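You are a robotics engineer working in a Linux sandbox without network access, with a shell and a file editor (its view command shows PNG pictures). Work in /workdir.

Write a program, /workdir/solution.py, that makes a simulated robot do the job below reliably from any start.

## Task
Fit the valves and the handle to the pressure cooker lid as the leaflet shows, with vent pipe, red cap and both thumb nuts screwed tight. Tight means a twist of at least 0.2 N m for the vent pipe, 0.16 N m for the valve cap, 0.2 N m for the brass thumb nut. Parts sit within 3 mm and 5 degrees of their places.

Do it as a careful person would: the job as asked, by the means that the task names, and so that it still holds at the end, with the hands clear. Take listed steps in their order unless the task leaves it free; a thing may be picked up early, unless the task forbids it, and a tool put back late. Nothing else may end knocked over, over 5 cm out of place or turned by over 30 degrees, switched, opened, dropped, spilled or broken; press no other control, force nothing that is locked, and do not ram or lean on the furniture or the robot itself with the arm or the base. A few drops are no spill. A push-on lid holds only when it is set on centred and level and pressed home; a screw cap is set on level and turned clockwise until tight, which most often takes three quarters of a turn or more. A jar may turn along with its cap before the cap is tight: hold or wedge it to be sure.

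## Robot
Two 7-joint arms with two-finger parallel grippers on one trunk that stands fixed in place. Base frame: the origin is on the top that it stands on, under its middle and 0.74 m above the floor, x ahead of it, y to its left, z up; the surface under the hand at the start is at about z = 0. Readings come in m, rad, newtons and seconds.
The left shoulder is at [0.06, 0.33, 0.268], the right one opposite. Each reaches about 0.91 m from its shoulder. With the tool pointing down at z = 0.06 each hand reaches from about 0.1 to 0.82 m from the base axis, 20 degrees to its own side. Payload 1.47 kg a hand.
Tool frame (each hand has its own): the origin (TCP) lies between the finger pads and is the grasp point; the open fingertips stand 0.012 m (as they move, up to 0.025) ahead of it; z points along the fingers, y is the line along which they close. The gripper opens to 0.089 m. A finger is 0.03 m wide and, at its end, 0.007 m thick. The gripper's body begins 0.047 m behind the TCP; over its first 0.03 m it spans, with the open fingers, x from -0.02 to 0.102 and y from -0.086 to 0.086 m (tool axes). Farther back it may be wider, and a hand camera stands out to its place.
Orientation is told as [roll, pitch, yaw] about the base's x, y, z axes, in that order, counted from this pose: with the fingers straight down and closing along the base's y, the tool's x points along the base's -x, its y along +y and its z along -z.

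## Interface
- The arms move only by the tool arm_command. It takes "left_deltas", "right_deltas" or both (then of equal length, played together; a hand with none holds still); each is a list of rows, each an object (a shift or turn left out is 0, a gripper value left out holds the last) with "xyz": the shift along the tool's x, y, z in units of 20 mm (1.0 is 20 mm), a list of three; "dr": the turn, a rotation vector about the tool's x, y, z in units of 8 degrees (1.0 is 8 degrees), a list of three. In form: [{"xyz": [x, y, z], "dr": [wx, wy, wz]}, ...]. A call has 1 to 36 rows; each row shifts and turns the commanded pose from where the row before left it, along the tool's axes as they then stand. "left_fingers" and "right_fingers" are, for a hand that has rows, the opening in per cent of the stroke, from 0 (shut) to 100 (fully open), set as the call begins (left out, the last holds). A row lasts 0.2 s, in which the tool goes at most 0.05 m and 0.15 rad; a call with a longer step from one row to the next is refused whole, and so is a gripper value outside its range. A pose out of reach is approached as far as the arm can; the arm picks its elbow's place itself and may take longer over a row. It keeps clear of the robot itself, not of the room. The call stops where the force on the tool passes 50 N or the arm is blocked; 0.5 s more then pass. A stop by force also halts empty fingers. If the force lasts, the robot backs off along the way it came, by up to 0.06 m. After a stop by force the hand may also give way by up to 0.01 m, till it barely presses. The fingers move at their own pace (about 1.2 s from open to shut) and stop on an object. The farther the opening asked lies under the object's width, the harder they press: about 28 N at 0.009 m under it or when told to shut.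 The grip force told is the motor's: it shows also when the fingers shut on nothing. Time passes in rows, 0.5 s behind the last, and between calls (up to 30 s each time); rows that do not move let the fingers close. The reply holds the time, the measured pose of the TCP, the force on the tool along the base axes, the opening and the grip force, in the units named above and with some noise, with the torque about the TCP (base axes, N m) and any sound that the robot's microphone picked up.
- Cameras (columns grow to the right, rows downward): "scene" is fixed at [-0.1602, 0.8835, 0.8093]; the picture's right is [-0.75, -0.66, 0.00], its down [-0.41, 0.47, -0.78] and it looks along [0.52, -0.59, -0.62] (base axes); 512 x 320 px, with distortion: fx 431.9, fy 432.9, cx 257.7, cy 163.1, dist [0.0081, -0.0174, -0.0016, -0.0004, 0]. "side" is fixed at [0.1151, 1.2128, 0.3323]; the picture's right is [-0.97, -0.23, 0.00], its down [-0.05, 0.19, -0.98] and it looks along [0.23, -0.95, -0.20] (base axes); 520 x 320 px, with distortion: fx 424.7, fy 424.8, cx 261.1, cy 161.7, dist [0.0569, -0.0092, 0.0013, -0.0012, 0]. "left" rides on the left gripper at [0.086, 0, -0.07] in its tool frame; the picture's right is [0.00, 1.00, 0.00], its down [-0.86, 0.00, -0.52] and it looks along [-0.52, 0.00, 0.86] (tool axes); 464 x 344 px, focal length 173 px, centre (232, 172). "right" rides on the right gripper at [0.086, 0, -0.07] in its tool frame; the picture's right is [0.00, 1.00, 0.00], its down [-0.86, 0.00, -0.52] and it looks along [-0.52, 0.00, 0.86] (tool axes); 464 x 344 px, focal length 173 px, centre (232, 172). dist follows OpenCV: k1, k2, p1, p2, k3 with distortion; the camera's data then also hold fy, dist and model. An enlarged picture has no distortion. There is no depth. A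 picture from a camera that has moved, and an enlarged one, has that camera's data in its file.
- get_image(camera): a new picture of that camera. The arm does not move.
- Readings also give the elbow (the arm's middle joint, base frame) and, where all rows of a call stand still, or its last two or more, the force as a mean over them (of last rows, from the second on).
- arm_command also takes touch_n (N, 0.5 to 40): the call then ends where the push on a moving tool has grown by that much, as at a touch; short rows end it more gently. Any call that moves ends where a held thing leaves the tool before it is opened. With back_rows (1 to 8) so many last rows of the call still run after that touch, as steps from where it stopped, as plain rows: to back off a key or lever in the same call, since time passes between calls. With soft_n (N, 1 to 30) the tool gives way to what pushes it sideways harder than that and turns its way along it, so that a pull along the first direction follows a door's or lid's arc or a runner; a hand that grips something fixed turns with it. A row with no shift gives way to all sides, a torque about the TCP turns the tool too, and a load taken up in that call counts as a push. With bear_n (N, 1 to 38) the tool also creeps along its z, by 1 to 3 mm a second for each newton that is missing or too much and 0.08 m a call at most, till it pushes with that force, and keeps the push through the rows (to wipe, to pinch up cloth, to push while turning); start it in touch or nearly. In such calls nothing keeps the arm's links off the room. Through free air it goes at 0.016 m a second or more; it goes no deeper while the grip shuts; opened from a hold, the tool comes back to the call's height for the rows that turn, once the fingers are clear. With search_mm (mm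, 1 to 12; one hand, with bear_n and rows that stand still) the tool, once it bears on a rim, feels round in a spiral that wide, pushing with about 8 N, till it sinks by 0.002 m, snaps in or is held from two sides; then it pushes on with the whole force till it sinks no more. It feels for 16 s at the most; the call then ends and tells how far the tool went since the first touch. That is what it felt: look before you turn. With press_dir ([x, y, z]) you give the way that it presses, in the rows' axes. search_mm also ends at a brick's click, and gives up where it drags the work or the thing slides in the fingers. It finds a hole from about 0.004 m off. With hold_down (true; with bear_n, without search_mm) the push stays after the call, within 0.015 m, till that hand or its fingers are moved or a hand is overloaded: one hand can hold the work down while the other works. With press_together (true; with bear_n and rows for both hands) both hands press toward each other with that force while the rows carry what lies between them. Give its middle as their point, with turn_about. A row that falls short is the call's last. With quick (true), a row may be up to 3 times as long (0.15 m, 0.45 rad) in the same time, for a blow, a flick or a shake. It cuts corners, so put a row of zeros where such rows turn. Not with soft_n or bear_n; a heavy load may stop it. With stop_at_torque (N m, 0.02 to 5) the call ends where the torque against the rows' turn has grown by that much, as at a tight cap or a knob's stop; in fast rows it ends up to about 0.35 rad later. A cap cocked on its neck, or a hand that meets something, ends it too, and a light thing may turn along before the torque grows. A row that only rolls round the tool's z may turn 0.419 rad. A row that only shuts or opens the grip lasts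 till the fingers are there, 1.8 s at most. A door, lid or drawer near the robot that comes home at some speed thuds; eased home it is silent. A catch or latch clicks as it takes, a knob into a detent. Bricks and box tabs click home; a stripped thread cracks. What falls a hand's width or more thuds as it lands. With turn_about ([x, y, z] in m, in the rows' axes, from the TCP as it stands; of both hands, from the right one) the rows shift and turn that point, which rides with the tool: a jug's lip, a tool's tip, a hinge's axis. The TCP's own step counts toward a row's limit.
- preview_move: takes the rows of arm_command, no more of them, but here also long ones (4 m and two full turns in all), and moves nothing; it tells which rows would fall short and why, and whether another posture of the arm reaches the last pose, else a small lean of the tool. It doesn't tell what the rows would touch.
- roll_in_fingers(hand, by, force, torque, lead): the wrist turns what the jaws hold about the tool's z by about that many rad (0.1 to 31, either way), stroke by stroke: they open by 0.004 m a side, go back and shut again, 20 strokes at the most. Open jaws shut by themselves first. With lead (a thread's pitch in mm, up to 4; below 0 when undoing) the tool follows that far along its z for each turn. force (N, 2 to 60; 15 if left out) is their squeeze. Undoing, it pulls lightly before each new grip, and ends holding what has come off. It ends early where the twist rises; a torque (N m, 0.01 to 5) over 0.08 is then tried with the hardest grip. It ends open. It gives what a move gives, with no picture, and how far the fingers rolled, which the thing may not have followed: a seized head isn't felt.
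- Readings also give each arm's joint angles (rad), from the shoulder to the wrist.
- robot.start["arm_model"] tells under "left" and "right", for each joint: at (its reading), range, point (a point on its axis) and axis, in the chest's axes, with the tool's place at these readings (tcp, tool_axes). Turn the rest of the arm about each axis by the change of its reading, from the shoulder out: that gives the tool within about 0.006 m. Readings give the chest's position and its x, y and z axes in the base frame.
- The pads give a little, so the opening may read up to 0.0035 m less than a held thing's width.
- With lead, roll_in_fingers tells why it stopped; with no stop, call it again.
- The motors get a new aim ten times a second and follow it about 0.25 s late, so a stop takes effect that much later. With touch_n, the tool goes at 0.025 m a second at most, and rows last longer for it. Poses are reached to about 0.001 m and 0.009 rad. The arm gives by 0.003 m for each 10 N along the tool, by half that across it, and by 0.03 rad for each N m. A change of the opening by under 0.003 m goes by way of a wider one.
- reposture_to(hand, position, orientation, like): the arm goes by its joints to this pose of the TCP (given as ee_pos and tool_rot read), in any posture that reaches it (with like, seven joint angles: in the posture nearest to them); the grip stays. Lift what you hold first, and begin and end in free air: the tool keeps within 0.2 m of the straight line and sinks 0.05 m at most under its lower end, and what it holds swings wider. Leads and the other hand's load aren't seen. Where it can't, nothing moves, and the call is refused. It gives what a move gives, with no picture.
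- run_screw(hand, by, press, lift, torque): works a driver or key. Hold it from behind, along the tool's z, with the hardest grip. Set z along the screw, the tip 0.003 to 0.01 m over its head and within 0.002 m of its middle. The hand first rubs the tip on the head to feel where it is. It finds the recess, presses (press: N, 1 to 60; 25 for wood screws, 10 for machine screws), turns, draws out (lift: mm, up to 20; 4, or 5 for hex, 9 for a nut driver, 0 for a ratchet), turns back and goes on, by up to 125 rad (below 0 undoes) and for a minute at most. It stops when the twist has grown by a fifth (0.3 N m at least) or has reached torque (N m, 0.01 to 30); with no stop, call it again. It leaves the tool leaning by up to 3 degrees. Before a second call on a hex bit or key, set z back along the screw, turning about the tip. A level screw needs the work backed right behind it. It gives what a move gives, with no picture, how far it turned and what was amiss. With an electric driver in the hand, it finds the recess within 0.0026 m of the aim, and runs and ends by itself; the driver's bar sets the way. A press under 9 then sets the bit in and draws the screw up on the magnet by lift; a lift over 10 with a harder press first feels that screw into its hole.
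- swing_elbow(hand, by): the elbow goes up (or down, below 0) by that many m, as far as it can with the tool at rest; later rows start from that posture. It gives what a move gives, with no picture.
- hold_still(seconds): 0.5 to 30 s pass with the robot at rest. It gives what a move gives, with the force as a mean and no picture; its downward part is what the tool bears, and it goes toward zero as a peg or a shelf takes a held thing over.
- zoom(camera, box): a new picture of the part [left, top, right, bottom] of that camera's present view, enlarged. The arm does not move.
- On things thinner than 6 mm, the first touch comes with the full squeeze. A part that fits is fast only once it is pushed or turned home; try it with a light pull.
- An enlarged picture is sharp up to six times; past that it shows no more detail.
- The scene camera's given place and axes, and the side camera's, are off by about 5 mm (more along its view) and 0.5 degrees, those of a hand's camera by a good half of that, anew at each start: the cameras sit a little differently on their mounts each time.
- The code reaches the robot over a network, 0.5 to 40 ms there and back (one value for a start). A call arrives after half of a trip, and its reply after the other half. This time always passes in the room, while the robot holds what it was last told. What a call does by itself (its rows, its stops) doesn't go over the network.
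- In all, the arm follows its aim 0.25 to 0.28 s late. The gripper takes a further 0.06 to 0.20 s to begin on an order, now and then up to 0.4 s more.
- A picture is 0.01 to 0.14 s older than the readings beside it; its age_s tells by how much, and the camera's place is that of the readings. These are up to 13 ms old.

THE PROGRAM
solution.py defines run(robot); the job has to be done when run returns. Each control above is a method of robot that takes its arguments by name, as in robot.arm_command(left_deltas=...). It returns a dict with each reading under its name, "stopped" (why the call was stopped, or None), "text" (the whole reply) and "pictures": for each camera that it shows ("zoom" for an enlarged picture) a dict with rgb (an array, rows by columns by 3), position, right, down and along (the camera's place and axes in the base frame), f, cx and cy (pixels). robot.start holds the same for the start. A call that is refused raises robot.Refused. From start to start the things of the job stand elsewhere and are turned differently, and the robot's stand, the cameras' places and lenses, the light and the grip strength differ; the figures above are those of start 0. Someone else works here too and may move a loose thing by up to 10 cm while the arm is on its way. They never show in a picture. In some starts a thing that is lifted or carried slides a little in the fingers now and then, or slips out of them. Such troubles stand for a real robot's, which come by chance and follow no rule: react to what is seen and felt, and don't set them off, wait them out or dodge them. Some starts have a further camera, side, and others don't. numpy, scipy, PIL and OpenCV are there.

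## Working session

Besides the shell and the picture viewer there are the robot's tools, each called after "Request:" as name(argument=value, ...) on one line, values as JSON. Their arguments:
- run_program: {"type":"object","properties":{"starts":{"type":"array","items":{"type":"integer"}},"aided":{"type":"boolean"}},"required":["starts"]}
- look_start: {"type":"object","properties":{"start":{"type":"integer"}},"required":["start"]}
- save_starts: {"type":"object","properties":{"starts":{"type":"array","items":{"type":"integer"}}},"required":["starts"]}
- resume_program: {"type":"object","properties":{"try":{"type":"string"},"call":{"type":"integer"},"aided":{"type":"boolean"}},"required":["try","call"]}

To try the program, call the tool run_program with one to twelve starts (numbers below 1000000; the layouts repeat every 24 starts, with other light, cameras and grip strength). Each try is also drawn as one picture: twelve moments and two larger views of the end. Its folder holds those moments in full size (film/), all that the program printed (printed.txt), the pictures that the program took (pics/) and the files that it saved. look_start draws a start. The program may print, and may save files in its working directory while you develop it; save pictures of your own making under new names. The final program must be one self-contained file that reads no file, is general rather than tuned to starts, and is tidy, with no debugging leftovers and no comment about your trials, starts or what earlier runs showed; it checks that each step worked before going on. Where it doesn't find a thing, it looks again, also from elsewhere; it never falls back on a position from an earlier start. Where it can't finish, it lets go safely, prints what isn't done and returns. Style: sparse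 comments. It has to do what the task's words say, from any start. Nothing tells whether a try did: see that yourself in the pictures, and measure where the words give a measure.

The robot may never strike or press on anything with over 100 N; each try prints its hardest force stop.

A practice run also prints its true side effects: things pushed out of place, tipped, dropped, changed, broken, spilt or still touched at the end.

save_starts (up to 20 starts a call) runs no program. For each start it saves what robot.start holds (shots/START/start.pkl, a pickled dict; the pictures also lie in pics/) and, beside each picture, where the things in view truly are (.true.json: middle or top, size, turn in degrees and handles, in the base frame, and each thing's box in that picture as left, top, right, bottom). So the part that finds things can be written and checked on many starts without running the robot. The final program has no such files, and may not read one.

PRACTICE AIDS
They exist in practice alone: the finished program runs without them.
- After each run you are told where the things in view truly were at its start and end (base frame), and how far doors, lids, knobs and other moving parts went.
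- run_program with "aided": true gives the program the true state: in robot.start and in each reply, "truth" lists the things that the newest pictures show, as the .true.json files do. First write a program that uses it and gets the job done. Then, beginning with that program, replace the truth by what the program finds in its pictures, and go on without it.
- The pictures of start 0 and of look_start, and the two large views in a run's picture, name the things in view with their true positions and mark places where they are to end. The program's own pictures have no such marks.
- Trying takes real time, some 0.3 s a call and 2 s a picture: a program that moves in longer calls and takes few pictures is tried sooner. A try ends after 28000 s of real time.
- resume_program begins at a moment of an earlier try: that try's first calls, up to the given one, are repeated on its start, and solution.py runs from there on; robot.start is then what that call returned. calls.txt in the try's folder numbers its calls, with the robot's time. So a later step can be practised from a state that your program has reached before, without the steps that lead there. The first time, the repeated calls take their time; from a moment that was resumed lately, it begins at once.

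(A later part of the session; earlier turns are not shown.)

```bash
cd /workdir && cat src/f_room.py src/h_grasp.py src/i_sight.py
```

```text
# ---------------------------------------------------------------- what stands where

class Thing:
    def __init__(self, kind, pose):
        self.kind, self.pose = kind, pose
        self.shape = BOARD if kind == "board" else SHAPES[kind]

    @property
    def middle(self):
        return self.pose(self.shape.middle)


class Room:
    def __init__(self):
        self.map, self.views = TableMap(), []
        self.table, self.half, self.walls = Pose(), np.ones(2), []
        self.lid = self.leaflet = None
        self.loose, self.last_seen = [], {}
        self.keep_off = [np.zeros(3)]  # places near which nothing is put down
        self.on_lid = dict(ON_LID)

    def read_map(self):
        """Takes lid and leaflet from the map; tells whether they were plain to see."""
        if self.map.sure.sum() * self.map.CELL ** 2 < 0.1:
            return False
        lid_rating, lid = self.map.lid()
        leaflet_rating, self.leaflet = self.map.leaflet(lid)
        self.lid = Pose(lid)
        self.add_view()
        return min(lid_rating, leaflet_rating) > 1.5

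    def add_view(self, view=None):
        """Brings leaflet and walls up to date; only the side that the leaflet faces is taken to be open."""
        if view:
            self.map.add(view)
            self.views.append(view)
        fit = refine(self.views[-8:], LEAFLET, self.leaflet, np.array([0.02, 0.02, 0, 0, 0, 0.08]),
                     reaches=(12, 8, 5, 3, 2))
        if np.linalg.norm(fit.p - self.leaflet.p) < 0.04:
            self.leaflet = fit
        self.table, self.half = self.map.outline()
        self.walls = []
        for k, side in (0, -1), (0, 1), (1, -1), (1, 1):
            normal = side * self.table.R[:, k]
            behind = normal @ self.leaflet.R[:, 1]
            edge = max(normal @ self.table.p + self.half[k], 0.06 * normal[0] + 0.33 * abs(normal[1]) + 0.07)
            if behind > -0.7:
                self.walls.append((normal, edge + (-0.005 if behind > 0.7 else 0.08)))

    def site(self, step, height=None):
        return self.lid @ Pose([*step.spot, LID.height + (step.rise if height is None else height)])

    def on_table(self, P, inset=0.0):
        return (np.abs(self.table.inverse()(P)[..., :2]) < self.half - inset).all(-1)

    def solids(self, skip=()):
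        out = [(t.shape, t.pose) for t in self.loose if t not in skip]
        if self.lid:
            out += [(LID, self.lid)] + [(s, self.lid @ p) for name, (s, p) in self.on_lid.items() if name not in skip]
        return out

    def gap_to_things(self, balls, skip=()):
        """The gap from balls to the table and all on it but the leaflet."""
        gap = lowest(balls)
        if gap < 0.16:
            for shape, pose in self.solids(skip):
                near = np.linalg.norm(balls[:, :3] - pose(shape.middle), axis=1) - balls[:, 3] < shape.reach + gap
                if near.any():
                    gap = min(gap, (shape.distance((balls[near, :3] - pose.p) @ pose.R) - balls[near, 3]).min())
        return gap

    def gap_to_leaflet(self, balls):
        if self.leaflet is None:
            return lowest(balls) - 0.19
        return (LEAFLET.distance(self.leaflet.inverse()(balls[:, :3])) - balls[:, 3]).min()

    def gap_to_walls(self, balls):
        return min([(offset - balls[:, :3] @ normal - balls[:, 3]).min() for normal, offset in self.walls] + [1.0])

    def from_lid(self, P):
        return np.linalg.norm((P - self.lid.p)[..., :2], axis=-1)

    def level(self, spot):
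        """The height of what a part would rest on there."""
        out = self.from_lid(spot)
        if out < LID.radius:
            return np.interp(-out, -LID.profile[1:, 0], LID.profile[1:, 1])
        for board in (t for t in self.loose if t.kind == "board"):
            local = board.pose.inverse()(spot)[:2]
            under = ((local > BOARD.low[:, :2]) & (local < BOARD.high[:, :2])).all(1)
            if under.any():
                return BOARD.high[under, 2].max()
        return 0.0

    def levels(self, spot, kind):
        """The heights that a part seen about there may rest at."""
        levels, out = {self.level(spot)}, self.from_lid(spot)
        if abs(out - 0.135) < 0.03:
            levels |= {0.0, LID.height}
        if kind == "washer" and out > LID.radius:
            levels.add(WASHER_ON_BOARD[2])
        return sorted(levels)

    def forget(self, thing):
        self.loose = [other for other in self.loose if other is not thing]
        self.last_seen[thing.kind] = thing.middle

    def free_spots(self, near, reach, shoulders, skip=()):
        """Places on the table with room round them; first those near a point and handy for one of the shoulders."""
        x, y = np.meshgrid(np.arange(0.1, 0.8, 0.02), np.arange(-0.8, 0.8, 0.02))
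        spots = np.c_[x.ravel(), y.ravel(), np.zeros(x.size)]
        gap = np.min([shape.distance(pose.inverse()(spots + 0.004 * UP)) for shape, pose in self.solids(skip)], axis=0)
        apart = cdist(spots, self.keep_off).min(1) - min(reach, 0.045)
        free = (self.on_table(spots, reach + 0.07) & (gap > reach + 0.03) & (apart > 0.15)
                & (LEAFLET.distance(self.leaflet.inverse()(spots)) > reach + 0.06))
        away = cdist(spots[:, :2], np.array(shoulders)[:, :2])
        cost = (np.linalg.norm((spots - near)[:, :2], axis=1) + 3 * np.maximum(0, reach + 0.07 - gap)
                + 2 * np.maximum(0, 0.25 - apart) + 5 * np.maximum(0, np.abs(away - 0.43) - 0.13).min(1))
        picked = []
        for spot in spots[free][np.argsort(cost[free])]:
            if all(np.linalg.norm(spot - other) > 0.07 for other in picked):
                picked.append(spot)
        return picked


# ---------------------------------------------------------------- ways to hold and to put down

Grip = namedtuple("Grip", "span foot top tips")  # width and heights of the band for the pads; heights for the fingertips
GRIPS = {kind: Grip(span * MM, foot * MM, top * MM, np.array(tips) * MM) for kind, (span, foot, top, tips) in {
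    "washer": (25.3, 0, 4, [-2.5, -1.2, 0.8]),
    "vent pipe": (26.6, 0, 14, [4, 8]),
    "plunger": (12.8, 11.5, 21, [13]),
    "cap": (27.6, 0, 26, [8, 14]),
    "handle": (26, 39, 49, [32]),
    "handle leg": (9, 12, 32, []),
    "nut": (25.3, 3.6, 15, [5, 9]),
    "weight": (31.8, 0, 19, [5, 11])}.items()}
LEGS = [Pose([x * MM, 0, 0], about_z(np.pi / 2)) for x in (-45.5, 45.5)]
HOVER = 0.07
STEEPEST = np.radians(53)
YAWS = np.radians(np.arange(0, 360, 15))


def stance(pose):
    """0 for a part that stands, 1 for one that lies and 2 for one that is upside down."""
    return round(angle_between(pose.axis, UP) / (np.pi / 2))


def held(thing, tool):
    return Thing(thing.kind, tool.inverse() @ thing.pose)


def span(load):
    """How wide a held part is between the pads."""
    x, _, z = np.abs(load.pose.R[1]) > 0.7
    return load.shape.height if z else GRIPS["handle leg" if x and load.kind == "handle" else load.kind].span


def resting(load):
    """How what is held can be put down: standing, unless the tool would lean too far for that."""
    axis, lean = TOOL_DOWN @ load.pose.axis, 0
    if abs(axis[1]) < 0.7:
        tilt = np.arctan2(axis[0], axis[2])
        lean = next(a for a in np.copysign([0, np.pi / 2, np.pi], tilt) - tilt if abs(a) <= STEEPEST)
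    R = about_y(lean) @ TOOL_DOWN @ load.pose.R
    return Pose(-R @ load.shape.middle * [1, 1, 0] - UP * load.shape.lowest(R), R)


def grip_frames(thing):
    """The band for the pads, and its frames: z along it, y the line along which the pads close."""
    pose = thing.pose
    if thing.kind == "handle":
        grip, frames = ("handle leg", [pose @ leg for leg in LEGS]) if stance(pose) else ("handle", [pose])
        return GRIPS[grip], [frame @ Pose(R=about_z(spin)) for frame in frames for spin in (0, np.pi)]
    y = unit(np.cross(UP, pose.axis) + [0, 1e-9, 0])
    frame = Pose(pose.p, np.c_[np.cross(y, pose.axis), y, pose.axis])
    return GRIPS[thing.kind], [frame @ Pose(R=about_z(spin)) for spin in YAWS]


def approach(cost, pose):
    return cost + 2 * angle_between(pose.axis, -UP), [pose.shifted(UP * HOVER), pose]


def axial_holds(thing):
    """Options of (cost, [pose above, pose round the part]) for holding a standing part along its axis."""
    grip, frames = grip_frames(thing)
    return [approach(0.6 * rank ** 2, frame @ Pose(UP * (height + fingertip(grip.span)), TOOL_DOWN))
            for frame in frames if abs(frame.R[2, 1]) < 0.4 for rank, height in enumerate(grip.tips)]


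def slanted_holds(thing, level, slant):
    """The same at an angle to its axis. The pads get as much to hold as they can while their corners clear the
    table, both as the part rests now and as it will be let go just above it."""
    grip, frames = grip_frames(thing)
    R = about_y(slant) @ TOOL_DOWN
    out, height = np.meshgrid(np.arange(-20, 20, 0.5) * MM, np.arange(grip.foot - 0.02, grip.top + 0.02, 0.5 * MM))
    edge = np.c_[out.ravel(), np.zeros(out.size), height.ravel()]
    corners = edge[:, None] + np.outer([-0.015, 0.015], R[:, 0])
    x, _, z = np.moveaxis((np.linspace(grip.foot, grip.top, 20)[:, None] * UP - edge[:, None]) @ R, -1, 0)
    depth = np.clip(np.min([0.015 - np.abs(x), -z - PAD_INSET, 0.028 + z], axis=0), 0, 8 * MM)
    aside, firm = x.mean(1), (depth > 1 * MM).mean(1) * (grip.top - grip.foot) > 2 * MM
    merit = np.sqrt(depth / (8 * MM)).mean(1) * firm * (1 - 10 * abs(aside))
    options = []
    for frame in frames:
        _, sideways, forward = (frame.R @ R)[2]
        if forward < -np.cos(STEEPEST) and abs(sideways) < 0.1:
            then = resting(held(thing, frame @ Pose(R=R))) @ thing.pose.inverse() @ frame
            drop = 8 * MM if stance(then) == 1 else 4.5 * MM
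            clear = np.minimum(frame(corners)[..., 2] - level, then(corners)[..., 2] + drop).min(1) > 1.2 * MM
            for least in np.array([0, 5, -5, 10, -10]) * MM:
                rated = merit * clear * (aside * least >= least ** 2)
                tool = Pose(edge[rated.argmax()] - fingertip(grip.span) * R[:, 2], R)
                if rated.any() and lowest(placed(then @ tool, hand_balls(0.04))) > 0.005:
                    options.append(approach(100 * abs(least) + 4 * (1 - rated.max()), frame @ tool))
    return options


def end_holds(thing, level):
    """The same with the pads on the two ends of a lying part, for when something stands close beside it."""
    tcp = np.array([*thing.middle[:2], level + 1.5 * MM + fingertip(thing.shape.height)])
    tools = [tool_pose(tcp, heading(thing.pose.axis) + quarter) for quarter in (-np.pi / 2, np.pi / 2)]
    return [approach(3.5 + 100 * abs(aside), tool.shifted(aside * tool.R[:, 0]))
            for tool in tools for aside in np.array([0, 6, -6, 11, -11]) * MM]


def other_holds(thing, level, righting):
    """Groups of holds that let a part be turned up by a quarter, or else be moved as it rests."""
    angles = 90 * stance(thing.pose) - np.array([50, 40] if righting else [0, 12, -12, 24, -24, 36, -36, 48, -48])
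    groups = [slanted_holds(thing, level, slant) for slant in np.radians(sorted({*angles, *-angles} - {-180}))]
    if not righting and stance(thing.pose) == 1 and thing.kind != "handle":
        groups.append(end_holds(thing, level))
    return [group for group in groups if group]


def placings(load, rest, yaws=YAWS, above=HOVER):
    """Options for bringing what is held to the pose rest, turned about the upright by any of yaws."""
    poses = [Pose(rest.p, about_z(yaw) @ rest.R) @ load.pose.inverse() for yaw in yaws]
    lift = max(0, 1.2 * MM - poses[0](np.array([[x, 0, 0.0255] for x in (-0.015, 0.015)]))[:, 2].min())
    return [(0, [pose.shifted(UP * above), pose.shifted(UP * lift)]) for pose in poses]


# ---------------------------------------------------------------- measuring with a hand's camera

def viewpoints(point, spot, yaws=YAWS):
    """Options that put a point at a given spot of the tool's frame."""
    return [(0, [Pose(point - R @ spot, R)]) for R in (tool_pose(point, yaw).R for yaw in yaws)]


def view_course(arm, point, size, yaw, unlike=()):
    """The way to a slanting view of something of that size, from another side than the given views and if possible
    with the hand at that yaw."""
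    spots = np.array([(0.06, 0.07, 0.08), (0.06, -0.07, 0.08), (0, 0, 0.09), (0.06, 0.09, 0.14), (0.06, -0.09, 0.14),
                      (-0.02, 0, 0.15), (-0.06, 0, 0.2)]) + [0, 0, 0.6 * size]
    options = []
    for (rank, spot), by in product(enumerate(spots), np.radians(np.arange(-165, 181, 15))):
        [(_, [pose])] = viewpoints(point, spot, [yaw + by])
        if all(angle_between(pose(HAND_CAMERA.p) - point, view.pose.p - point) > 0.55 for view in unlike):
            options.append((0.3 * rank + 0.5 * abs(by), [pose]))
    return arm.best(options, arm.width)


def two_views(arms, point, size, yaw):
    """Close pictures of something from two sides, as far as one of the arms can get there."""
    course, views = cheapest(view_course(arm, point, size, yaw) for arm in arms), []
    while course:
        course.arm.travel(course)
        views.append(course.arm.look(point, size + 0.02))
        course = len(views) < 2 and view_course(course.arm, point, size, course.arm.yaw, views)
    return views


def calibration_courses(arm, shape, pose):
    top = pose(UP * shape.height)
    outward = heading(top - arm.chain.shoulder) + np.pi
    courses = []
    for side, spots in [(-1, [(0, 0.08, 0.08), (0, 0, 0.16)]), (0, [(0.08, 0, 0.1), (0, 0, 0.06)]),
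                        (1, [(0, 0, 0.06), (0, -0.08, 0.08)])]:
        for spot in spots:
            options = [(abs(d) + 5 * more, viewpoints(top, np.array(spot) + UP * more, [outward + 2 * side + d])[0][1])
                       for d in (0, -0.3, 0.3, -0.6, 0.6) for more in (0, 0.04, 0.08)]
            course = arm.best([(cost, [poses[0].shifted(-0.025 * UP), poses[0]]) for cost, poses in options])
            if course:
                courses.append(course._replace(poses=course.poses[1:], postures=course.postures[1:]))
    yaws = np.array([heading(course.poses[0].R[:, 0]) for course in courses])
    return courses if len(courses) >= 5 and abs(np.exp(1j * yaws).mean()) < 0.6 else None


def calibrate(arm, courses, shape, pose, height):
    """Finds how the camera sits on the hand from views of one upright thing; returns that thing's pose."""
    shots = []

    def solution(x):
        return Pose(x[:3], turn(x[3:6])), pose.shifted([*x[6:], 0])

    def errors(x):
        mount, mark = solution(x)
        seen = np.array([(told @ mount).inverse()(mark(UP * height)) for told, _ in shots])
        misses = seen[:, :2] / seen[:, 2:] - [ray for _, ray in shots]
        return np.r_[misses.ravel() / 0.0006, x[:3] / (6 * MM), x[3:6] / 0.012]

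    for course in courses:
        arm.travel(course)
        view = arm.look(pose(shape.middle), 0.02 + shape.reach)
        seen, support = locate(view, shape, pose, 0.018)
        seen = refine([view], shape, seen, RESTING + [0, 0, 3 * MM, 0, 0, 0], reaches=(3, 2, 2))
        trace("cal", view, (shape, seen), support=support, d=(seen.p - pose.p) * 1000)
        if support > 0.45:
            ray = view.pose.inverse()(seen(UP * height))
            shots.append((view.told, ray[:2] / ray[2]))
    if len(shots) < 5:
        raise Failed("the mark for the camera is not where it was")
    fit = least_squares(errors, np.zeros(8), x_scale=0.001)
    trace("calibrated", x=fit.x * 1000, miss=fit.fun[:-6])
    if np.abs(fit.fun[:-6]).max() > 4:
        raise Failed("the views of the mark for the camera disagree")
    arm.mount, mark = solution(fit.x)
    arm.calibrated = True
    return mark


def look_at_load(arm):
    load = arm.load
    if load.kind != "handle":
        return [arm.look(arm.pose(load.middle), load.shape.reach + 0.008)]
    hole = max(load.pose(HANDLE_HOLES), key=lambda p: p[0])
    return [arm.look(), arm.look(arm.pose(hole), 0.03)]


def measure_load(arm, views, slack, axes):
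    """How the load sits in the fingers, if it can only have moved in the given ways; and how well that fits."""
    load, view = arm.load, views[0]
    for each in views:
        each.blind = np.zeros_like(each.blind)
    seen = refine(views, load.shape, view.tool @ load.pose, np.array(slack), axes, (16, 12, 8, 5, 3, 2, 2))
    trace("load", views[-1], (load.shape, seen), support=view.support(load.shape, seen), free=str(np.flatnonzero(slack)), d=((view.tool.inverse() @ seen)(load.shape.middle) - load.middle) * 1000, tilt=np.degrees(turn_of(view.tool.R.T @ seen.R @ load.pose.R.T)))
    return view.tool.inverse() @ seen, view.support(load.shape, seen)


def follow_load(arm, views):
    """Brings the load's pose up to date; tells whether it is still held well enough to be fitted."""
    load, axes = arm.load, views[0].tool.R
    shifted, support = measure_load(arm, views, [3 * MM, 1 * MM, 0, 0, 0, 0], axes)
    turned, better = measure_load(arm, views, [4 * MM, 0.5 * MM, 4 * MM, 0, 0.2, 0], axes)
    shift, tilt = np.linalg.norm(shifted.p - load.pose.p), angle_between(turned.axis, load.pose.axis)
    if shift < 0.8 * MM and support > 0.8 * better:
        return support > 0.3
    trace("SLID", shift=shift * 1000, tilt=np.degrees(tilt))
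    load.pose = turned
    return better > 0.3 and shift < 4 * MM and tilt < np.radians(6)
```

```bash
cd /workdir && cat src/g_arm.py
```

```text
# ---------------------------------------------------------------- an arm

Course = namedtuple("Course", "cost arm poses postures width")
APART = 0.026  # the least gap between the two arms


def by_cost(courses):
    return sorted(filter(None, courses), key=lambda course: course.cost)


def cheapest(courses):
    return next(iter(by_cost(courses)), None)


def row(shift, spin):
    return {"xyz": (shift / 0.02).tolist(), "dr": (spin / np.radians(8)).tolist()}


class Arm:
    def __init__(self, robot, side, room, readings):
        self.robot, self.side, self.room, self.readings = robot, side, room, readings
        chest = Pose(readings["chest position"], np.array(readings["chest axes"]).T)
        self.chain = Chain(readings["arm_model"][side], chest)
        self.other = None
        self.mount, self.calibrated = Pose(), False
        self.wood, self.grey = wood_and_grey(View(readings["pictures"][side]))
        self.load, self.gripped = None, 0.0  # a Thing whose pose is in the tool frame, and the opening round it
        self.bias = np.zeros(3)  # the camera's place tells the tool's a little better than its own reading
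        self.moving = False
        self.setbacks, self.refused, self.random = 0, [], np.random.default_rng(len(side))
        azimuths = np.sign(self.chain.shoulder[1]) * np.radians(np.arange(-60, 151, 15))
        spots = (0.3, 0.36), (0.42, 0.36), (0.3, 0.2), (0.42, 0.2), (0.2, 0.25), (0.22, 0.42)
        self.waiting = [q for q in (self.posture_at(a, *spot) for a, spot in product(azimuths, spots)) if q is not None]
        room.keep_off.append(self.chain.shoulder * [1, 1, 0])

    def whim(self):
        """Chance in a choice, so that what has just failed is tried in another way."""
        return min(2, self.setbacks / 2) * self.random.random()

    def call(self, control, **arguments):
        try:
            reply = getattr(self.robot, control)(**arguments)
        except self.robot.Refused as refusal:
            trace("", x=refused(self, control, arguments, refusal) or "")
            if "like" in arguments:
                self.refused += [np.array(arguments["like"]), (self.q + arguments["like"]) / 2]
            raise Blocked(f"refused: {refusal}")
        self.readings.update(reply)
        self.moving = control not in ("hold_still", "zoom", "get_image")
        note(self, control, arguments, reply)
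        for arm in self, self.other:
            if arm.load and abs(arm.width - arm.gripped) > 0.005:
                load = arm.load
                arm.give_up_load()
                arm.call("hold_still", seconds=1.5)
                if arm.width > 0.003:
                    arm.load, arm.gripped = load, arm.width
                raise Failed(f"the {load.kind} has slipped")
        return reply

    def give_up_load(self):
        thing, self.load = Thing(self.load.kind, self.pose @ self.load.pose), None
        self.room.last_seen[thing.kind] = thing.middle
        return thing

    @property
    def pose(self):
        R = Rotation.from_euler("xyz", self.readings[self.side + "_tool_rot"]).as_matrix()
        return Pose(self.readings[self.side + "_ee_pos"] + self.bias, R @ TOOL_DOWN)

    @property
    def yaw(self):
        return yaw_of(self.pose)

    @property
    def q(self):
        return np.array(self.readings[self.side + "_joint angles"])

    @property
    def width(self):
        return self.readings[self.side + "_gripper_width"]

    @property
    def spin(self):
        """The last joint's angle, clockwise as the hand sees it."""
        return self.q[6] * self.chain.sense

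    def command(self, rows, width=None, **options):
        """Tells why the rows stopped short, if they did."""
        if width is not None:
            options[self.side + "_fingers"] = float(np.clip(100 * width / STROKE, 0, 100))
        return self.call("arm_command", **{self.side + "_deltas": rows}, **options)["stopped"]

    def move(self, goal, step=0.02, **options):
        start = self.pose
        shift, spin = goal.p - start.p, turn_of(start.R.T @ goal.R)
        count = int(np.clip(np.ceil(max(np.linalg.norm(shift) / step, np.linalg.norm(spin) / 0.1)), 1, 36))
        return self.command([row((start.R @ turn(spin * k / count)).T @ shift / count, spin / count)
                             for k in range(count)], **options)

    def roll(self, angle, width, torque, sink, pace=0.41):
        """Sets the fingers, then rolls the hand as it sinks. Tells how far it rolled and whether it met the torque."""
        count, yaw = int(np.ceil(abs(angle) / pace + 1e-6)), self.yaw
        stopped = self.command([{}] + [row(UP * sink / count, UP * angle / count)] * count, width, stop_at_torque=torque)
        if stopped and "torque" not in stopped:
            raise Failed(stopped)
        return angle / 2 + wrap(yaw - self.yaw - angle / 2), bool(stopped)

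    def roll_range(self):
        """Between which spins the hand may roll where it is; the other arm makes way."""
        floor, ends = np.minimum(0, self.gaps(self.q, self.room.on_lid)) - 0.002, []
        for way in -self.chain.sense, self.chain.sense:
            q, step = self.q, np.eye(7)[6] * 0.1 * way
            while way * q[6] < 1.8 and (self.gaps(q + step, self.room.on_lid) >= floor).all():
                q = q + step
            ends.append(q)
        self.claim(self.between(*ends))
        return [self.chain.sense * q[6] for q in ends]

    def settle(self, goal, point=(0, 0, 0), within=0.5 * MM, tries=4):
        """Corrects until a point of the tool, seen from above, is where goal has it."""
        points = np.atleast_2d(point)
        for attempt in range(tries):
            error = self.pose(points) - goal(points)
            if np.linalg.norm(error[:, :2], axis=1).max() < within and np.abs(error[:, 2]).max() < 1.2 * MM:
                return
            gain = 1 if attempt == 0 else 0.7
            now = self.pose
            self.move(Pose(now.p + gain * (goal.p - now.p), turn(gain * turn_of(goal.R @ now.R.T)) @ now.R))
        if np.linalg.norm(self.pose.p - goal.p) > 3.5 * MM:
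            self.refused.append(self.q)
            raise Failed(f"the {self.side} hand does not get where it is sent")

    def fingers(self, width):
        if abs(width - self.width) > 0.003:
            self.command([{}], width)

    def lift(self, by=0.07):
        self.move(self.pose.shifted(UP * by))

    def let_go(self):
        if self.load:
            self.give_up_load()
        self.fingers(self.gripped + 0.007)
        self.lift()

    def lift_off(self):
        """Lifts what is gripped a little, and tells whether it came alone; if not, sets it back."""
        start = self.pose
        self.move(start.shifted(0.008 * UP), step=0.002)
        self.rest()
        alone = self.readings[self.side + "_contact_force"][2] > -4
        if not alone:
            self.move(start, step=0.001)
        return alone

    def rest(self):
        if self.moving:
            self.call("hold_still", seconds=0.5)

    def look(self, at=None, radius=0.0):
        """A picture from the hand, enlarged round a point if one is given."""
        self.rest()
        if at is None:
            return self.view_of(self.call("get_image", camera=self.side)["pictures"][self.side])
        x, y, z = (self.pose @ HAND_CAMERA @ self.mount).inverse()(at)
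        z = max(z, 0.02)
        half = np.array([1.35, 1]) * np.clip(173 * radius * np.linalg.norm([x, y, z]) / z ** 2, 29, 171)
        middle = np.clip([232 + 173 * x / z, 172 + 173 * y / z], half, [464, 344] - half)
        box = np.r_[middle - half, middle + half].round().astype(int).tolist()
        return self.view_of(self.call("zoom", camera=self.side, box=box)["pictures"]["zoom"], at)

    def view_of(self, picture, at=None):
        view, width = View(picture, self.mount), round(self.width, 3)
        view.tool, view.wood, view.grey = view.told @ HAND_CAMERA.inverse(), self.wood, self.grey
        self.bias = self.bias + view.tool.p - self.pose.p
        hand = np.vstack([finger_balls(width), hand_balls(width)[10:]])
        hand[:, 3] += 1.5 * MM if self.calibrated else 5 * MM
        rest = np.vstack([*self.chain.links(self.q)[1:], self.other.balls(), MAST, self.chain.column,
                          self.other.chain.column])
        if at is not None:
            rest = rest[(view.depth(rest[:, :3]) < view.depth(at)) & (rest[:, 2] > 0)]
        view.blind = view.cover(np.vstack([placed(self.pose, hand), rest]))
        return view

    def tips(self, pose, width):
        """Balls for the fingers and what they hold."""
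        balls = finger_balls(round(width, 3))[::4]
        if self.load:
            balls = np.vstack([balls, np.pad(self.load.pose(self.load.shape.corners), ((0, 0), (0, 1)))])
        return placed(pose, balls)

    def balls(self, q=None):
        pose, upper, fore = self.chain.links(self.q if q is None else q)
        links = np.vstack([upper[3:], fore]) + [0, 0, 0, 0.01]
        hand = np.vstack([hand_balls(round(self.width, 3)), PALM])
        return np.vstack([upper[:3], links, placed(pose, hand), self.tips(pose, self.width)])

    def hand_gaps(self, pose, width, skip=()):
        """Spare clearances of the hand alone at a pose."""
        room, columns = self.room, np.vstack([self.chain.column, self.other.chain.column])
        shafts = columns[columns[:, 2] > 0]
        hand, fingers = (placed(pose, f(round(width, 3))) for f in (hand_balls, finger_balls))
        whole = np.vstack([hand, self.tips(pose, width)])
        return [room.gap_to_things(fingers, skip), room.gap_to_things(hand, skip) - 0.004,
                room.gap_to_walls(whole), ball_gap(whole, MAST) - 0.003, ball_gap(whole, columns) - 0.004,
                room.gap_to_leaflet(whole) - max(0.001, 0.012 - 0.004 * self.setbacks),
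                ball_gap(fingers, shafts) - 0.02, ball_gap(placed(pose, OPEN_HAND), shafts) - 0.014]

    def link_gaps(self, q):
        """Spare clearances of the links from all but the other arm's moving links."""
        pose, upper, fore = self.chain.links(q)
        links, hand = np.vstack([upper[3:], fore]), placed(pose, hand_balls(0.05))
        return [self.room.gap_to_walls(links), self.room.gap_to_leaflet(links) - 0.02,
                lowest(links) - 0.1, ball_gap(links, MAST) - 0.005,
                ball_gap(links, self.other.chain.column) - 0.015, ball_gap(fore[6:], self.chain.column),
                ball_gap(hand, np.vstack([upper, fore[:6]])),
                min([np.abs(q - refused).max() for refused in self.refused], default=1) - 0.12]

    def gaps(self, q, skip=()):
        return self.link_gaps(q) + self.hand_gaps(self.chain.forward(q)[0], self.width, skip)

    def transit_gaps(self, q, others=None):
        tips = self.tips(self.chain.forward(q)[0], self.width)
        return np.array(self.gaps(q) + [self.room.gap_to_things(tips) - 0.02, self.room.gap_to_leaflet(tips) - 0.03,
                                        1 if others is None else ball_gap(self.balls(q), others) - APART])

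    def postures(self, poses):
        """Joints for poses that follow each other in short straight moves, and what they cost; or None."""
        for swivel in 0, 0.5, -0.5:
            q, found, gap = None, [], 1.0
            for pose in poses:
                q = self.chain.inverse(pose, q, swivel)
                if q is None or abs(q[6]) > 2.65 or (found and np.abs(q - found[-1]).max() > 1.8):
                    return None
                found.append(q)
                gap = min(gap, *self.link_gaps(q))
                if gap < 0:
                    break
            else:
                q = np.array(found)
                cost = (0.08 * (q[:, 6] ** 2).max() + 3 * max(0, q[:, 3].max() - 2.6) + 2 * max(0, 0.7 - q[:, 3].min())
                        + 10 * max(0, 0.05 - gap) + abs(swivel))
                return found, cost
        return None

    def best(self, options, width=STROKE, skip=(), shut=None):
        """The cheapest course among options of (cost, poses), or None."""
        def fits(pose, opening):
            return min(self.hand_gaps(pose, opening, skip)) >= 0

        best = None
        for cost, poses in sorted(((cost + self.whim(), poses) for cost, poses in options), key=lambda o: o[0]):
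            if best and cost >= best.cost:
                break
            if not all(fits(pose, width) for pose in poses[::-1]) or (shut and not fits(poses[-1], shut)):
                continue
            found = self.postures(poses)
            if found:
                balls = np.vstack([self.balls(q) for q in found[0]])
                crowding = max(0, 0.02 - ball_gap(balls, self.other.chain.turret))
                narrow = sum(not fits(poses[-1], width + more) for more in (0.008, 0.02))
                cramped = max(0, 0.008 - min(self.hand_gaps(poses[-1], width, skip)[-3:]))
                cost += found[1] + 30 * crowding + 0.25 * narrow + 100 * cramped
                if (best is None or cost < best.cost) and self.other.can_avoid(balls):
                    best = Course(cost, self, poses, found[0], width)
        return best

    @staticmethod
    def between(a, b):
        return np.linspace(a, b, 2 + int(np.abs((b - a) * [1, 1, 1, 1, 0.6, 0.6, 0.3]).max() / 0.04))

    def posture_at(self, azimuth, radius, height):
        spot = self.chain.shoulder * [1, 1, 0] + about_z(azimuth) @ [radius, 0, height]
        return self.chain.inverse(tool_pose(spot, azimuth + np.pi))

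    def route(self, goal, others=None):
        """Postures that lead to goal in clear joint moves."""
        start = self.q
        floor = np.minimum(0, np.minimum(self.transit_gaps(start, others), self.transit_gaps(goal, others))) - 0.002

        def clear(*path):
            steps = np.vstack([self.between(a, b) for a, b in zip(path, path[1:])])
            return all((self.transit_gaps(q, others) >= floor).all() for q in np.vstack([steps[3::7], steps]))

        def raised(q, height):
            pose = self.chain.forward(q)[0]
            inward = unit((self.chain.shoulder - pose.p) * [1, 1, 0])
            for pull in 0, 0.05, 0.1:
                higher = self.chain.inverse(pose.shifted(UP * max(0, height - pose.p[2]) + pull * inward), q)
                if higher is not None:
                    return higher
            return q

        if clear(start, goal):
            return [goal]
        trees = [[start]], [[goal]]
        for height in 0.17, 0.25, 0.34, 0.42:
            a, b = raised(start, height), raised(goal, height)
            for path in [a, goal], [b, goal], [a, b, goal]:
                if clear(start, *path):
                    return path
            for tree, q in zip(trees, (a, b)):
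                tree += [tree[0] + [q]] * clear(tree[0][0], q)
        random = self.random
        for _ in range(400):
            via = self.posture_at(0, random.uniform(0.2, 0.55), random.uniform(0.12, 0.45))
            if via is None:
                continue
            via[[0, 2, 6]] = (start + random.random(7) * (goal - start) + random.normal(0, 0.5, 7))[[0, 2, 6]]
            if np.abs(via).max() > 2.9 or self.transit_gaps(via, others).min() < 0:
                continue
            links = []
            for tree in trees:
                nearest = sorted(tree, key=lambda path: np.abs(path[-1] - via)[:6].sum() + 0.5 * len(path))[:3]
                links.append(next((path for path in nearest if clear(path[-1], via)), None))
                if links[-1]:
                    tree.append(links[-1] + [via])
            if all(links):
                return links[0][1:] + [via] + links[1][::-1]
        raise Blocked(f"no clear way for the {self.side} arm")

    def follow(self, path, last=None):
        for goal in path:
            start = self.q
            if np.abs(goal - start).max() < 0.004:
                continue
            trace = np.array([self.chain.forward(q)[0].p for q in np.linspace(start, goal, 9)])
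            legs = int(np.ceil(np.linalg.norm(np.diff(trace, axis=0), axis=1).sum() / 0.35 + 1e-6))
            for k, q in enumerate(np.linspace(start, goal, legs + 1)[1:], 1):
                pose = last if last and goal is path[-1] and k == legs else self.chain.forward(q)[0]
                turns = Rotation.from_matrix(pose.R @ TOOL_DOWN).as_euler("xyz")
                reply = self.call("reposture_to", hand=self.side, position=pose.p.tolist(),
                                  orientation=turns.tolist(), like=q.tolist())
                if reply["stopped"]:
                    raise Failed(reply["stopped"])

    def advance(self, course):
        """Goes to the beginning of a course through free air, with the other arm out of the way of it all."""
        path = self.route(course.postures[0])
        swept = [q for a, b in zip([self.q] + path, path) for q in self.between(a, b)[::2]]
        if not self.other.make_way(np.vstack([self.balls(q) for q in swept + course.postures])):
            self.claim(course.postures)
            path = self.route(course.postures[0], self.other.balls())
        self.follow(path, course.poses[0])

    def travel(self, course):
        """The same; if the arms stand in each other's way, both draw back first."""
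        try:
            self.advance(course)
        except Blocked:
            trace("BLOCKED")
            for arm in self, self.other:
                arm.make_way(np.vstack([arm.other.balls(), arm.other.chain.turret + [0, 0, 0, 0.1]]))
            self.advance(course)

    def claim(self, postures):
        if not self.other.make_way(np.vstack([self.balls(q) for q in postures])):
            raise Blocked(f"the {self.other.side} arm can't make way")

    def berth(self, q, balls):
        """Rates how well a posture keeps away from balls, above all with forearm and hand; 0 if it does not."""
        own = self.balls(q)
        gap = ball_gap(own, balls)
        return gap > APART and min(gap, 0.06) + min(ball_gap(own[7:], balls), 0.18)

    def refuges(self):
        postures = (np.r_[q[:6], np.clip(self.q[6], -1.6, 1.6)] for q in self.waiting)
        return (q for q in postures if self.transit_gaps(q).min() > 0.005)

    def can_avoid(self, balls):
        return self.berth(self.q, balls) or any(self.berth(q, balls) for q in self.refuges())

    def make_way(self, balls):
        """Moves well away from balls if need be; tells whether the arm is clear of them."""
        now, others = self.berth(self.q, balls), self.other.balls()
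        if now < 0.16:
            rated = [(self.berth(q, balls), q) for q in self.refuges() if self.berth(q, others)]
            better = [(0.02 * np.abs(q - self.q).max() - berth, q) for berth, q in rated if berth > now + 0.04]
            for _, q in sorted(better, key=lambda r: r[0])[:1 if now else 12:3]:
                with suppress(Blocked):
                    self.follow(self.route(q, others))
                    break
        return ball_gap(self.balls(), balls) > APART - 0.004
```

```bash
cd /workdir && cat src/j_find.py src/k_scout.py
```

```text
# ---------------------------------------------------------------- finding loose things

# colour, the parts that have it, the gap within one spot, and the least and greatest radius of a spot
LOOKS = [("red", {"washer", "cap"}, 0.008, 0, 0.05), ("brass", {"nut", "plunger"}, 0.008, 0, 0.05),
         ("plain", {"handle"}, 0.04, 0.035, 0.2), ("plain", {"vent pipe", "weight"}, 0.008, 0, 0.05)]
COLOUR = {kind: colour for colour, kinds, *_ in LOOKS for kind in kinds}
Spot = namedtuple("Spot", "kinds middle radius")


def grown(mask, radius):
    return cv2.distanceTransform((mask == 0).astype(np.uint8), cv2.DIST_L2, 3) <= radius


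def opened(mask, radius):
    return grown(~grown(mask == 0, radius), radius)


def colours(view, room):
    """Masks of the pixels of each colour, and of the lid."""
    c, lid = chroma(view.rgb), view.silhouette(LID.pieces, room.lid)
    scale = view.f[0] / max(view.pose.p[2], 0.05)
    inner = ~grown(~lid, 0.006 * scale)
    red, yellow = np.moveaxis(c - np.where(inner[..., None], view.grey + 0.1, view.wood), -1, 0)
    plain = c[..., 0] < 0.55 * view.wood[0] + 0.45 * view.grey[0]
    light = view.smooth[..., 1]
    step = max(1, int(0.004 * scale))
    around = cv2.medianBlur(np.clip(light[::step, ::step] * 45, 0, 255).astype(np.uint8), 15) / 45
    shade = cv2.resize(around, tuple(view.size)) - light
    gleam = (view.rgb[..., :2].min(2) > 240) & ~lid
    masks = {"red": (red > 0.25) & (yellow < 0.12), "brass": (yellow > 0.36) | gleam}
    dark = (shade > 0.45) | (light < np.percentile(light[inner], 70) - 0.9 if inner.any() else False)
    masks["plain"] = np.where(grown(lid, 0.003 * scale), dark & inner & (red < 0.1) & (yellow < 0.2),
                              plain | (shade > 0.6) & (red < 0) & (yellow < 0.1))
    return masks, lid


class Search:
    """Which parts of the table have been looked over, and what stood out there."""
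    CELL = 0.0025

    def __init__(self, room, near, radius):
        self.room = room
        x, y = np.meshgrid(np.arange(-0.35, 1.05, self.CELL), np.arange(-1.1, 1.1, self.CELL), indexing="ij")
        self.points = np.dstack([x, y, np.full_like(x, 0.012)])
        self.points[room.from_lid(self.points) < 0.135, 2] += LID.height
        self.seen = np.zeros(x.shape)
        self.coarse = self.points[::8, ::8].reshape(-1, 3)
        away = np.linalg.norm((self.coarse - near)[:, :2], axis=1)
        self.weight = (0.05 + (away < radius) + np.exp(-away / radius)) * room.on_table(self.coarse)
        self.weight *= LEAFLET.distance(room.leaflet.inverse()(self.coarse)) > 0

    def prospect(self, camera, balls):
        """How much a camera would add to what has been seen of each place."""
        x, y, z = camera.inverse()(self.coarse).T
        ray = self.coarse - camera.p
        distance = np.linalg.norm(ray, axis=1)
        gain = self.weight * np.maximum(0, np.clip(0.45 / distance, 0, 1) ** 2 - 1.3 * self.seen[::8, ::8].ravel())
        gain *= (np.abs(x) < 1.2 * z) & (y > -0.9 * z) & (y < 0.1 * z) & (ray[:, 2] < -0.55 * distance)
        some, centres = gain > 0, balls[:, :3] - camera.p
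        along = np.clip(unit(ray[some]) @ centres.T, 0, distance[some, None])
        gain[some] *= ((centres ** 2).sum(1) - along ** 2 > (balls[:, 3] + 0.01) ** 2).all(1)
        return gain

    def next_course(self, arms):
        """The way to the most telling wide view, or None if little is left to see."""
        rated = []
        for arm in arms:
            balls = np.vstack([MAST[:16], arm.chain.column, arm.other.chain.column, arm.other.balls()[::2]])
            for azimuth in np.radians(np.arange(-120, 121, 20) + 20 * arm.whim()):
                for radius in 0.22, 0.34, 0.46, 0.58:
                    spot = arm.chain.shoulder * [1, 1, 0] + about_z(azimuth) @ [radius, 0, 0.24]
                    for yaw in azimuth + np.radians([60, 100, 140, 180, 220, 260, 300]):
                        pose = tool_pose(spot, yaw)
                        gain = self.prospect(pose @ HAND_CAMERA, balls)
                        rated.append((gain.sum() / (2 + np.linalg.norm(arm.pose.p - spot)), arm, pose, gain))
        for merit, arm, pose, gain in sorted(rated, key=lambda r: -r[0]):
            course = merit > 0.1 and arm.best([(0, [pose])], arm.width)
            if course:
                self.weight[gain > 0] *= 0.4
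                return course
        return None

    def spots(self, view):
        room, cells = self.room, 1 / self.CELL
        ray = self.points - view.pose.p
        distance = np.linalg.norm(ray, axis=2)
        uv = view.pixel(self.points)
        shown = view.shows(uv, 2) & (ray[..., 2] < -0.5 * distance) & (view.depth(self.points) > 0.4 * distance)
        masks, lid = colours(view, room)
        known = view.silhouette(LEAFLET.pieces, room.leaflet)
        for shape, pose in room.on_lid.values():
            known |= view.silhouette(shape.pieces, room.lid @ pose)

        def mapped(mask):
            return (view.sample(mask.astype(np.uint8), uv) > 0) & shown

        lid, known = mapped(lid), grown(mapped(known), 0.006 * cells)
        masks = {colour: mapped(mask) for colour, mask in masks.items()}
        bulky = opened(masks["plain"] | ~shown | lid, 0.026 * cells) & ~lid
        slope = np.hypot(cv2.Sobel(view.smooth, -1, 1, 0), cv2.Sobel(view.smooth, -1, 0, 1)).max(2) / 8
        edges = mapped(slope > 0.13)
        masks["plain"] &= grown(edges, 0.01 * cells)
        masks["plain"] |= grown(edges & ~known, 0.004 * cells) & (room.from_lid(self.points) < 0.11)
        wood = shown & ~lid & ~np.any(list(masks.values()), axis=0)
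        free = shown & ~grown(bulky, 0.004 * cells) & ~known & room.on_table(self.points, -0.01)
        self.seen = np.maximum(self.seen, ~grown(~free, 0.008 * cells) * np.clip(0.45 / distance, 0, 1) ** 2)
        found = []
        for colour, kinds, gap, least, most in LOOKS:
            mask = opened(masks[colour] & free, 1.5) if colour == "plain" else masks[colour] & free
            count, labels = cv2.connectedComponents(grown(mask, gap / 2 * cells).astype(np.uint8))
            for k in range(1, count):
                points = self.points[mask & (labels == k)]
                ring = grown(labels == k, 0.008 * cells) & (labels != k)
                middle = (points.min(0) + points.max(0)) / 2
                radius = np.linalg.norm(points - middle, axis=1).max()
                if len(points) >= 5 and least < radius < most and (wood | lid)[ring].mean() > 0.45:
                    found.append(Spot(kinds, middle, radius))
        return found


def rests(kind):
    """Ways in which a part may lie about."""
    if kind == "handle":
        return [about_z(a) @ turn([roll, 0, 0]) for a in np.radians(np.arange(0, 180, 5))
                for roll in np.radians([0, 90, -90, 180])]
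    tilts = {"washer": [30], "nut": [30, 90]}.get(kind, [25, 90])
    turns = [about_z(a) @ about_y(np.radians(tilt)) for tilt in tilts for a in YAWS[::1 if tilt == 90 else 3]]
    return [np.eye(3)] + [about_y(np.pi)] * (kind not in ("washer", "vent pipe")) + turns


def rating(view, masks, kind, pose):
    """Counts the edges that the picture bears out, and the part's colour within them but not round them, except for
    steel on the steel lid."""
    shape, mask = SHAPES[kind], masks[COLOUR[kind]]
    inside = view.silhouette(shape.pieces, pose)
    scale = view.f[0] / view.depth(pose(shape.middle))
    ring = grown(inside, 1.5 + 4 * MM * scale) & ~grown(inside, 1.5 + 1 * MM * scale) & (view.blind == 0)
    inside &= view.blind == 0
    if kind in ("vent pipe", "weight") and pose(shape.middle)[2] > LID.height:
        return view.support(shape, pose) + 0.25
    if not ring.any() or not inside.any() or mask[inside].mean() < 0.2:
        return 0.0
    return view.support(shape, pose) + 0.5 * min(mask[inside].mean(), 0.6) - 0.5 * mask[ring].mean()


def lowered(view, shape, pose, level):
    """The pose that looks the same from the camera and rests at that height."""
    middle = pose(shape.middle)
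    return pose.shifted(view.on_level(view.pixel(middle), middle[2] - pose.p[2] + level - shape.lowest(pose.R)) - middle)


def squared(kind, pose):
    """The nearest pose that stands or lies true, if there is one close by."""
    shape, R = SHAPES[kind], pose.R
    if kind == "washer" and R[2, 2] < 0:
        R = R @ about_y(np.pi)
    flat = R[:, 1] if kind == "handle" else unit(np.cross(R[:, 2], np.cross(UP, R[:, 2])))
    for direction in R[:, 2], -R[:, 2], flat, -flat:
        if angle_between(direction, UP) < np.radians(8) and direction.any():
            R = aligning(direction, UP) @ R
            break
    return Pose(pose(shape.middle) - R @ shape.middle, R)


def candidates(view, kind, near, within, level):
    shape = SHAPES[kind]
    guesses = [lowered(view, shape, Pose(near - R @ shape.middle, R), level) for R in rests(kind)]
    found = slide(view, shape, guesses, within, 3)
    for way in 1, -1:
        plumb = [guess for guess in guesses if way * guess.axis[2] > 0.999]
        found += slide(view, shape, plumb, within, 1) if plumb else []
    return [squared(kind, refine([view], shape, guess, LOOSE, reaches=(5, 3, 2, 2))) for guess in found]


def recognise(views, room, kinds, near, within):
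    """The part that best explains one or two pictures round a point, and its rating."""
    masks, rated = [colours(view, room)[0] for view in views], []
    for kind, view in product(kinds, views):
        shape = SHAPES[kind]
        for level in room.levels(near, kind):
            for pose in candidates(view, kind, near, within, level):
                rest = lowered(view, shape, pose, level)
                if len(views) > 1:
                    pose = squared(kind, triangulate(views, shape, rest, 0.012))
                    aloft = pose.p[2] + shape.lowest(pose.R) - room.level(pose(shape.middle))
                    rest = pose if aloft > 4 * MM else pose.shifted(-aloft * UP)
                    pose = pose if aloft > -4 * MM else rest
                merit = np.mean([rating(v, mask, kind, pose) for v, mask in zip(views, masks)])
                boss_up = kind == "nut" and pose.axis[2] < -0.99  # an upright nut's outline would fit that as well
                rated.append((merit + 0.06 * (pose.axis[2] > 0.999) + 0.18 * boss_up, Thing(kind, rest)))
    return max(rated, key=lambda r: r[0])


def board_under(view, washer):
    """The parts board, if the washer lies on its rib."""
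    top = view.on_level(view.pixel(washer.middle), WASHER_ON_BOARD[2] + washer.shape.middle[2]) - washer.shape.middle
    guesses = [Pose(top - R @ WASHER_ON_BOARD, R) for R in map(about_z, np.radians(np.arange(0, 360, 4)))]
    fits = [refine([view], BOARD, guess, RESTING) for guess in slide(view, BOARD, guesses, 0.012)]
    return max(((view.support(BOARD, fit), Thing("board", fit)) for fit in fits), key=lambda r: r[0])


def is_on(step, pose):
    """Whether a part is upright on its fitting; its pose is counted from the lid's top there."""
    return np.hypot(*pose.p[:2]) < 0.01 and pose.p[2] < step.meets and angle_between(pose.axis, UP) < np.radians(8)


def is_home(step, pose):
    return is_on(step, pose) and abs(pose.p[2] - step.rise) < 2.5 * MM


class Scout:
    """Keeps what the room knows of the lid and the loose parts up to date."""

    def __init__(self, room, arms):
        self.room, self.arms = room, arms

    def get_bearings(self, pictures):
        room = self.room
        room.map.add(View(pictures["scene"]))
        for twist in 0, 1.5, -3:
            for arm in self.arms:
                if twist:
                    arm.move(Pose(arm.pose.p, about_z(twist) @ arm.pose.R))
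                view = arm.look() if twist else arm.view_of(pictures[arm.side])
                room.map.add(view)
                room.views.append(view)
            if room.read_map():
                return
        raise Failed("the lid and the leaflet can't be made out")

    def find_lid(self):
        room = self.room
        fittings = Assembly(list(room.on_lid.values()))
        for spot in (-0.03, 0, 0.22), (0.06, 0, 0.26), (-0.06, 0, 0.3), (0.02, 0.06, 0.3):
            options = viewpoints(room.lid(UP * LID.height), np.array(spot))
            course = cheapest(arm.best(options, arm.width) for arm in self.arms)
            if not course:
                continue
            course.arm.travel(course)
            for radius in 0.27, 0.19:
                view = course.arm.look(room.lid(UP * LID.height), radius)
                lid, rim = locate(view, LID, room.lid, 0.12)
                far, room.lid = np.linalg.norm(lid.p - room.lid.p) > 0.02, lid if rim > 0.4 else room.lid
                if not far:
                    break
            guesses = slide(view, fittings, [Pose(lid.p, about_z(a)) for a in np.radians(np.arange(0, 360, 3))], 0.007)
            fits = [refine([view], fittings, guess, RESTING, reaches=(3, 2, 2)) for guess in guesses]
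            support, lid = max(((view.support(fittings, fit), fit) for fit in fits), key=lambda r: r[0])
            trace("lid", view, (LID, lid), (fittings, lid), rim=rim, support=support, p=lid.p * 1000, yaw=np.degrees(heading(lid.R[:, 0])))
            if rim > 0.4 and support > 0.35:
                room.lid = lid
                return
        raise Failed("the lid can't be found")

    def mark(self, name):
        """One thing on the lid, in its own frame, with the others as cover; and its pose."""
        return self.among_fittings(*self.room.on_lid[name])

    def among_fittings(self, shape, pose):
        members = [(s, pose.inverse() @ p) for s, p in self.room.on_lid.values()]
        return Assembly(members + [(shape, Pose())], [(shape, Pose())]), self.room.lid @ pose

    def sight(self, arm, name, view=None):
        shape, pose = self.mark(name)
        view = view or arm.look(pose(shape.middle), 0.035)
        seen, support = locate(view, shape, pose, 0.012)
        trace("mark " + name, view, (shape, seen), support=support, d=(seen.p - pose.p) * 1000)
        if support < 0.4:
            raise Failed(f"the {name} is not where it was")
        return self.room.on_lid[name][1].p, seen.p

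    def visit(self, arm, name):
        course = view_course(arm, (self.room.lid @ self.room.on_lid[name][1]).p, 0.065, arm.yaw)
        if not course:
            raise Failed(f"no good view of the {name}")
        arm.travel(course)
        return self.sight(arm, name)

    def align_lid(self, *sightings):
        """Sets the lid's pose from one or two pairs of a point on it and where that was seen."""
        lid = self.room.lid
        own, seen = np.moveaxis(sightings, 1, 0)
        believed = lid(own)
        R = about_z(heading(seen[-1] - seen[0]) - heading(believed[-1] - believed[0]))
        self.room.lid = Pose((R @ (lid.p - believed.mean(0)) + seen.mean(0)) * [1, 1, 0], R @ lid.R)
        trace("align", d=(self.room.lid.p - lid.p) * 1000, turn=np.degrees(turn_of(R)[2]), p=self.room.lid.p * 1000, yaw=np.degrees(heading(self.room.lid.R[:, 0])))

    def calibrate(self, arm):
        """Calibrates a hand's camera on a fitting of the lid, or else on a standing part."""
        room = self.room
        marks = [(room.on_lid[name][0], room.lid @ room.on_lid[name][1], name) for name in ("seat", "stub")]
        marks += [(t.shape, t.pose, None) for t in room.loose if t.kind in ("nut", "cap") and t.pose.axis[2] > 0.999]
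        for shape, pose, name in marks:
            courses = not arm.calibrated and calibration_courses(arm, shape, pose)
            if courses:
                seen = calibrate(arm, courses, shape, pose, shape.height)
                if name:
                    self.align_lid((room.on_lid[name][1].p, seen.p))

    def missing(self):
        """The kinds of part that are still to be fitted and whose whereabouts are unknown."""
        known = self.room.loose + [arm.load for arm in self.arms if arm.load]
        wanted = Counter(step.kind for step in STEPS if step.name not in self.room.on_lid)
        return set(wanted - Counter(thing.kind for thing in known))

    def explains(self, spot):
        """Whether a spot is of no further interest."""
        near = [t.shape.distance(t.pose.inverse()(spot.middle)) for t in self.room.loose if t.kind != "board"]
        return not spot.kinds & self.missing() or min(near, default=1) < 0.008

    def identify(self, arm, spot):
        room, long = self.room, "handle" in spot.kinds
        view = arm.look(spot.middle, 0.15 if long else spot.radius + 0.025)
        within = max(0.02, 0.11 - spot.radius) if long else spot.radius + 0.005
        merit, thing = recognise([view], room, spot.kinds & self.missing(), spot.middle, within)
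        trace("identify " + thing.kind, view, (thing.shape, thing.pose), merit=merit, p=thing.middle * 1000, axis=thing.pose.axis)
        if merit > (0.85 if long else 0.95):
            room.loose.append(thing)
            if thing.kind == "washer":
                self.find_board(arm, thing)
        return merit

    def find_board(self, arm, washer):
        room, view = self.room, arm.look(washer.middle, 0.15)
        support, board = board_under(view, washer)
        trace("board", view, (BOARD, board.pose), support=support, p=board.pose.p * 1000, yaw=np.degrees(heading(board.pose.R[:, 0])))
        if support > 0.62:
            room.loose = [thing for thing in room.loose if thing.kind != "board"] + [board]
            washer.pose = board.pose @ Pose(WASHER_ON_BOARD)

    def search(self, kinds, near, radius, views):
        """Looks the table over until all parts of those kinds are known; then goes closer to what was unclear."""
        search, unclear = Search(self.room, near, radius), []
        for _ in range(views):
            course = kinds & self.missing() and search.next_course(self.arms)
            if not course:
                break
            course.arm.travel(course)
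            view = course.arm.look()
            self.room.add_view(view)
            trace("wide", view, side=course.arm.side, p=course.poses[0].p)
            for spot in search.spots(view):
                if not self.explains(spot):
                    unclear.append((self.identify(course.arm, spot), spot))
        for _, spot in sorted(unclear, key=lambda u: -u[0]):
            if spot.kinds & kinds and not self.explains(spot):
                course = cheapest(view_course(arm, spot.middle, spot.radius, arm.yaw) for arm in self.arms)
                if course:
                    course.arm.travel(course)
                    self.identify(course.arm, spot)

    def find(self, kind):
        """A loose part of that kind; any that is unaccounted for is looked for first."""
        room = self.room
        for radius, views in (0.14, 2), (0.3, 4), (0.7, 10):
            if kind in self.missing() and (kind in room.last_seen or radius > 0.5):
                self.search({kind}, room.last_seen.get(kind, room.lid.p), radius, views)
        for thing in room.loose:
            if thing.kind == kind:
                return thing
        raise Failed(f"the {kind} can't be found")

    def examine(self, thing, arms, yaw):
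        """Looks at a part from close by and corrects its pose."""
        views = two_views(arms, thing.middle, thing.shape.reach + 0.005, yaw)
        if not views:
            return
        merit, seen = recognise(views, self.room, [thing.kind], thing.middle, 0.02)
        trace("examine " + thing.kind, views[0], (seen.shape, seen.pose), merit=merit, d=(seen.middle - thing.middle) * 1000, axis=seen.pose.axis, views=len(views))
        trace("examine", views[-1], (seen.shape, seen.pose))
        if merit < 0.8:
            self.room.forget(thing)
            raise Failed(f"the {thing.kind} is not where it was")
        thing.pose = seen.pose

    def inspect(self, step, arms):
        """Sees from two sides how a part sits on its fitting, counted from the lid's top; None if it isn't there."""
        site, top = self.room.site(step), self.room.site(step, 0)
        shape, _ = self.among_fittings(SHAPES[step.kind], self.room.lid.inverse() @ site)
        views = two_views(arms, site(shape.middle), SHAPES[step.kind].reach, arms[0].yaw)
        if len(views) < 2:
            raise Failed(f"no good view of the {step.name}")
        rated = []
        for lift in np.arange(0, step.meets - step.rise + 2 * MM, 3 * MM):
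            guess = site.shifted(UP * lift)
            for start in [guess] + [locate(view, shape, guess, 4 * MM)[0] for view in views]:
                fit = refine(views, shape, start, LOOSE)
                merit = np.mean([view.support(shape, fit) for view in views])
                rated.append((merit + 0.08 * is_home(step, top.inverse() @ fit), top.inverse() @ fit))
        merit, seen = max(rated, key=lambda r: r[0])
        trace("inspect", views[0], (shape, top @ seen), merit=merit, p=seen.p * 1000, tilt=np.degrees(angle_between(seen.axis, UP)), other=max([m for m, f in rated if abs(f.p[2] - seen.p[2]) > 2.5 * MM], default=0))
        trace("inspect", views[1], (shape, top @ seen))
        return seen if merit > 0.6 else None
```

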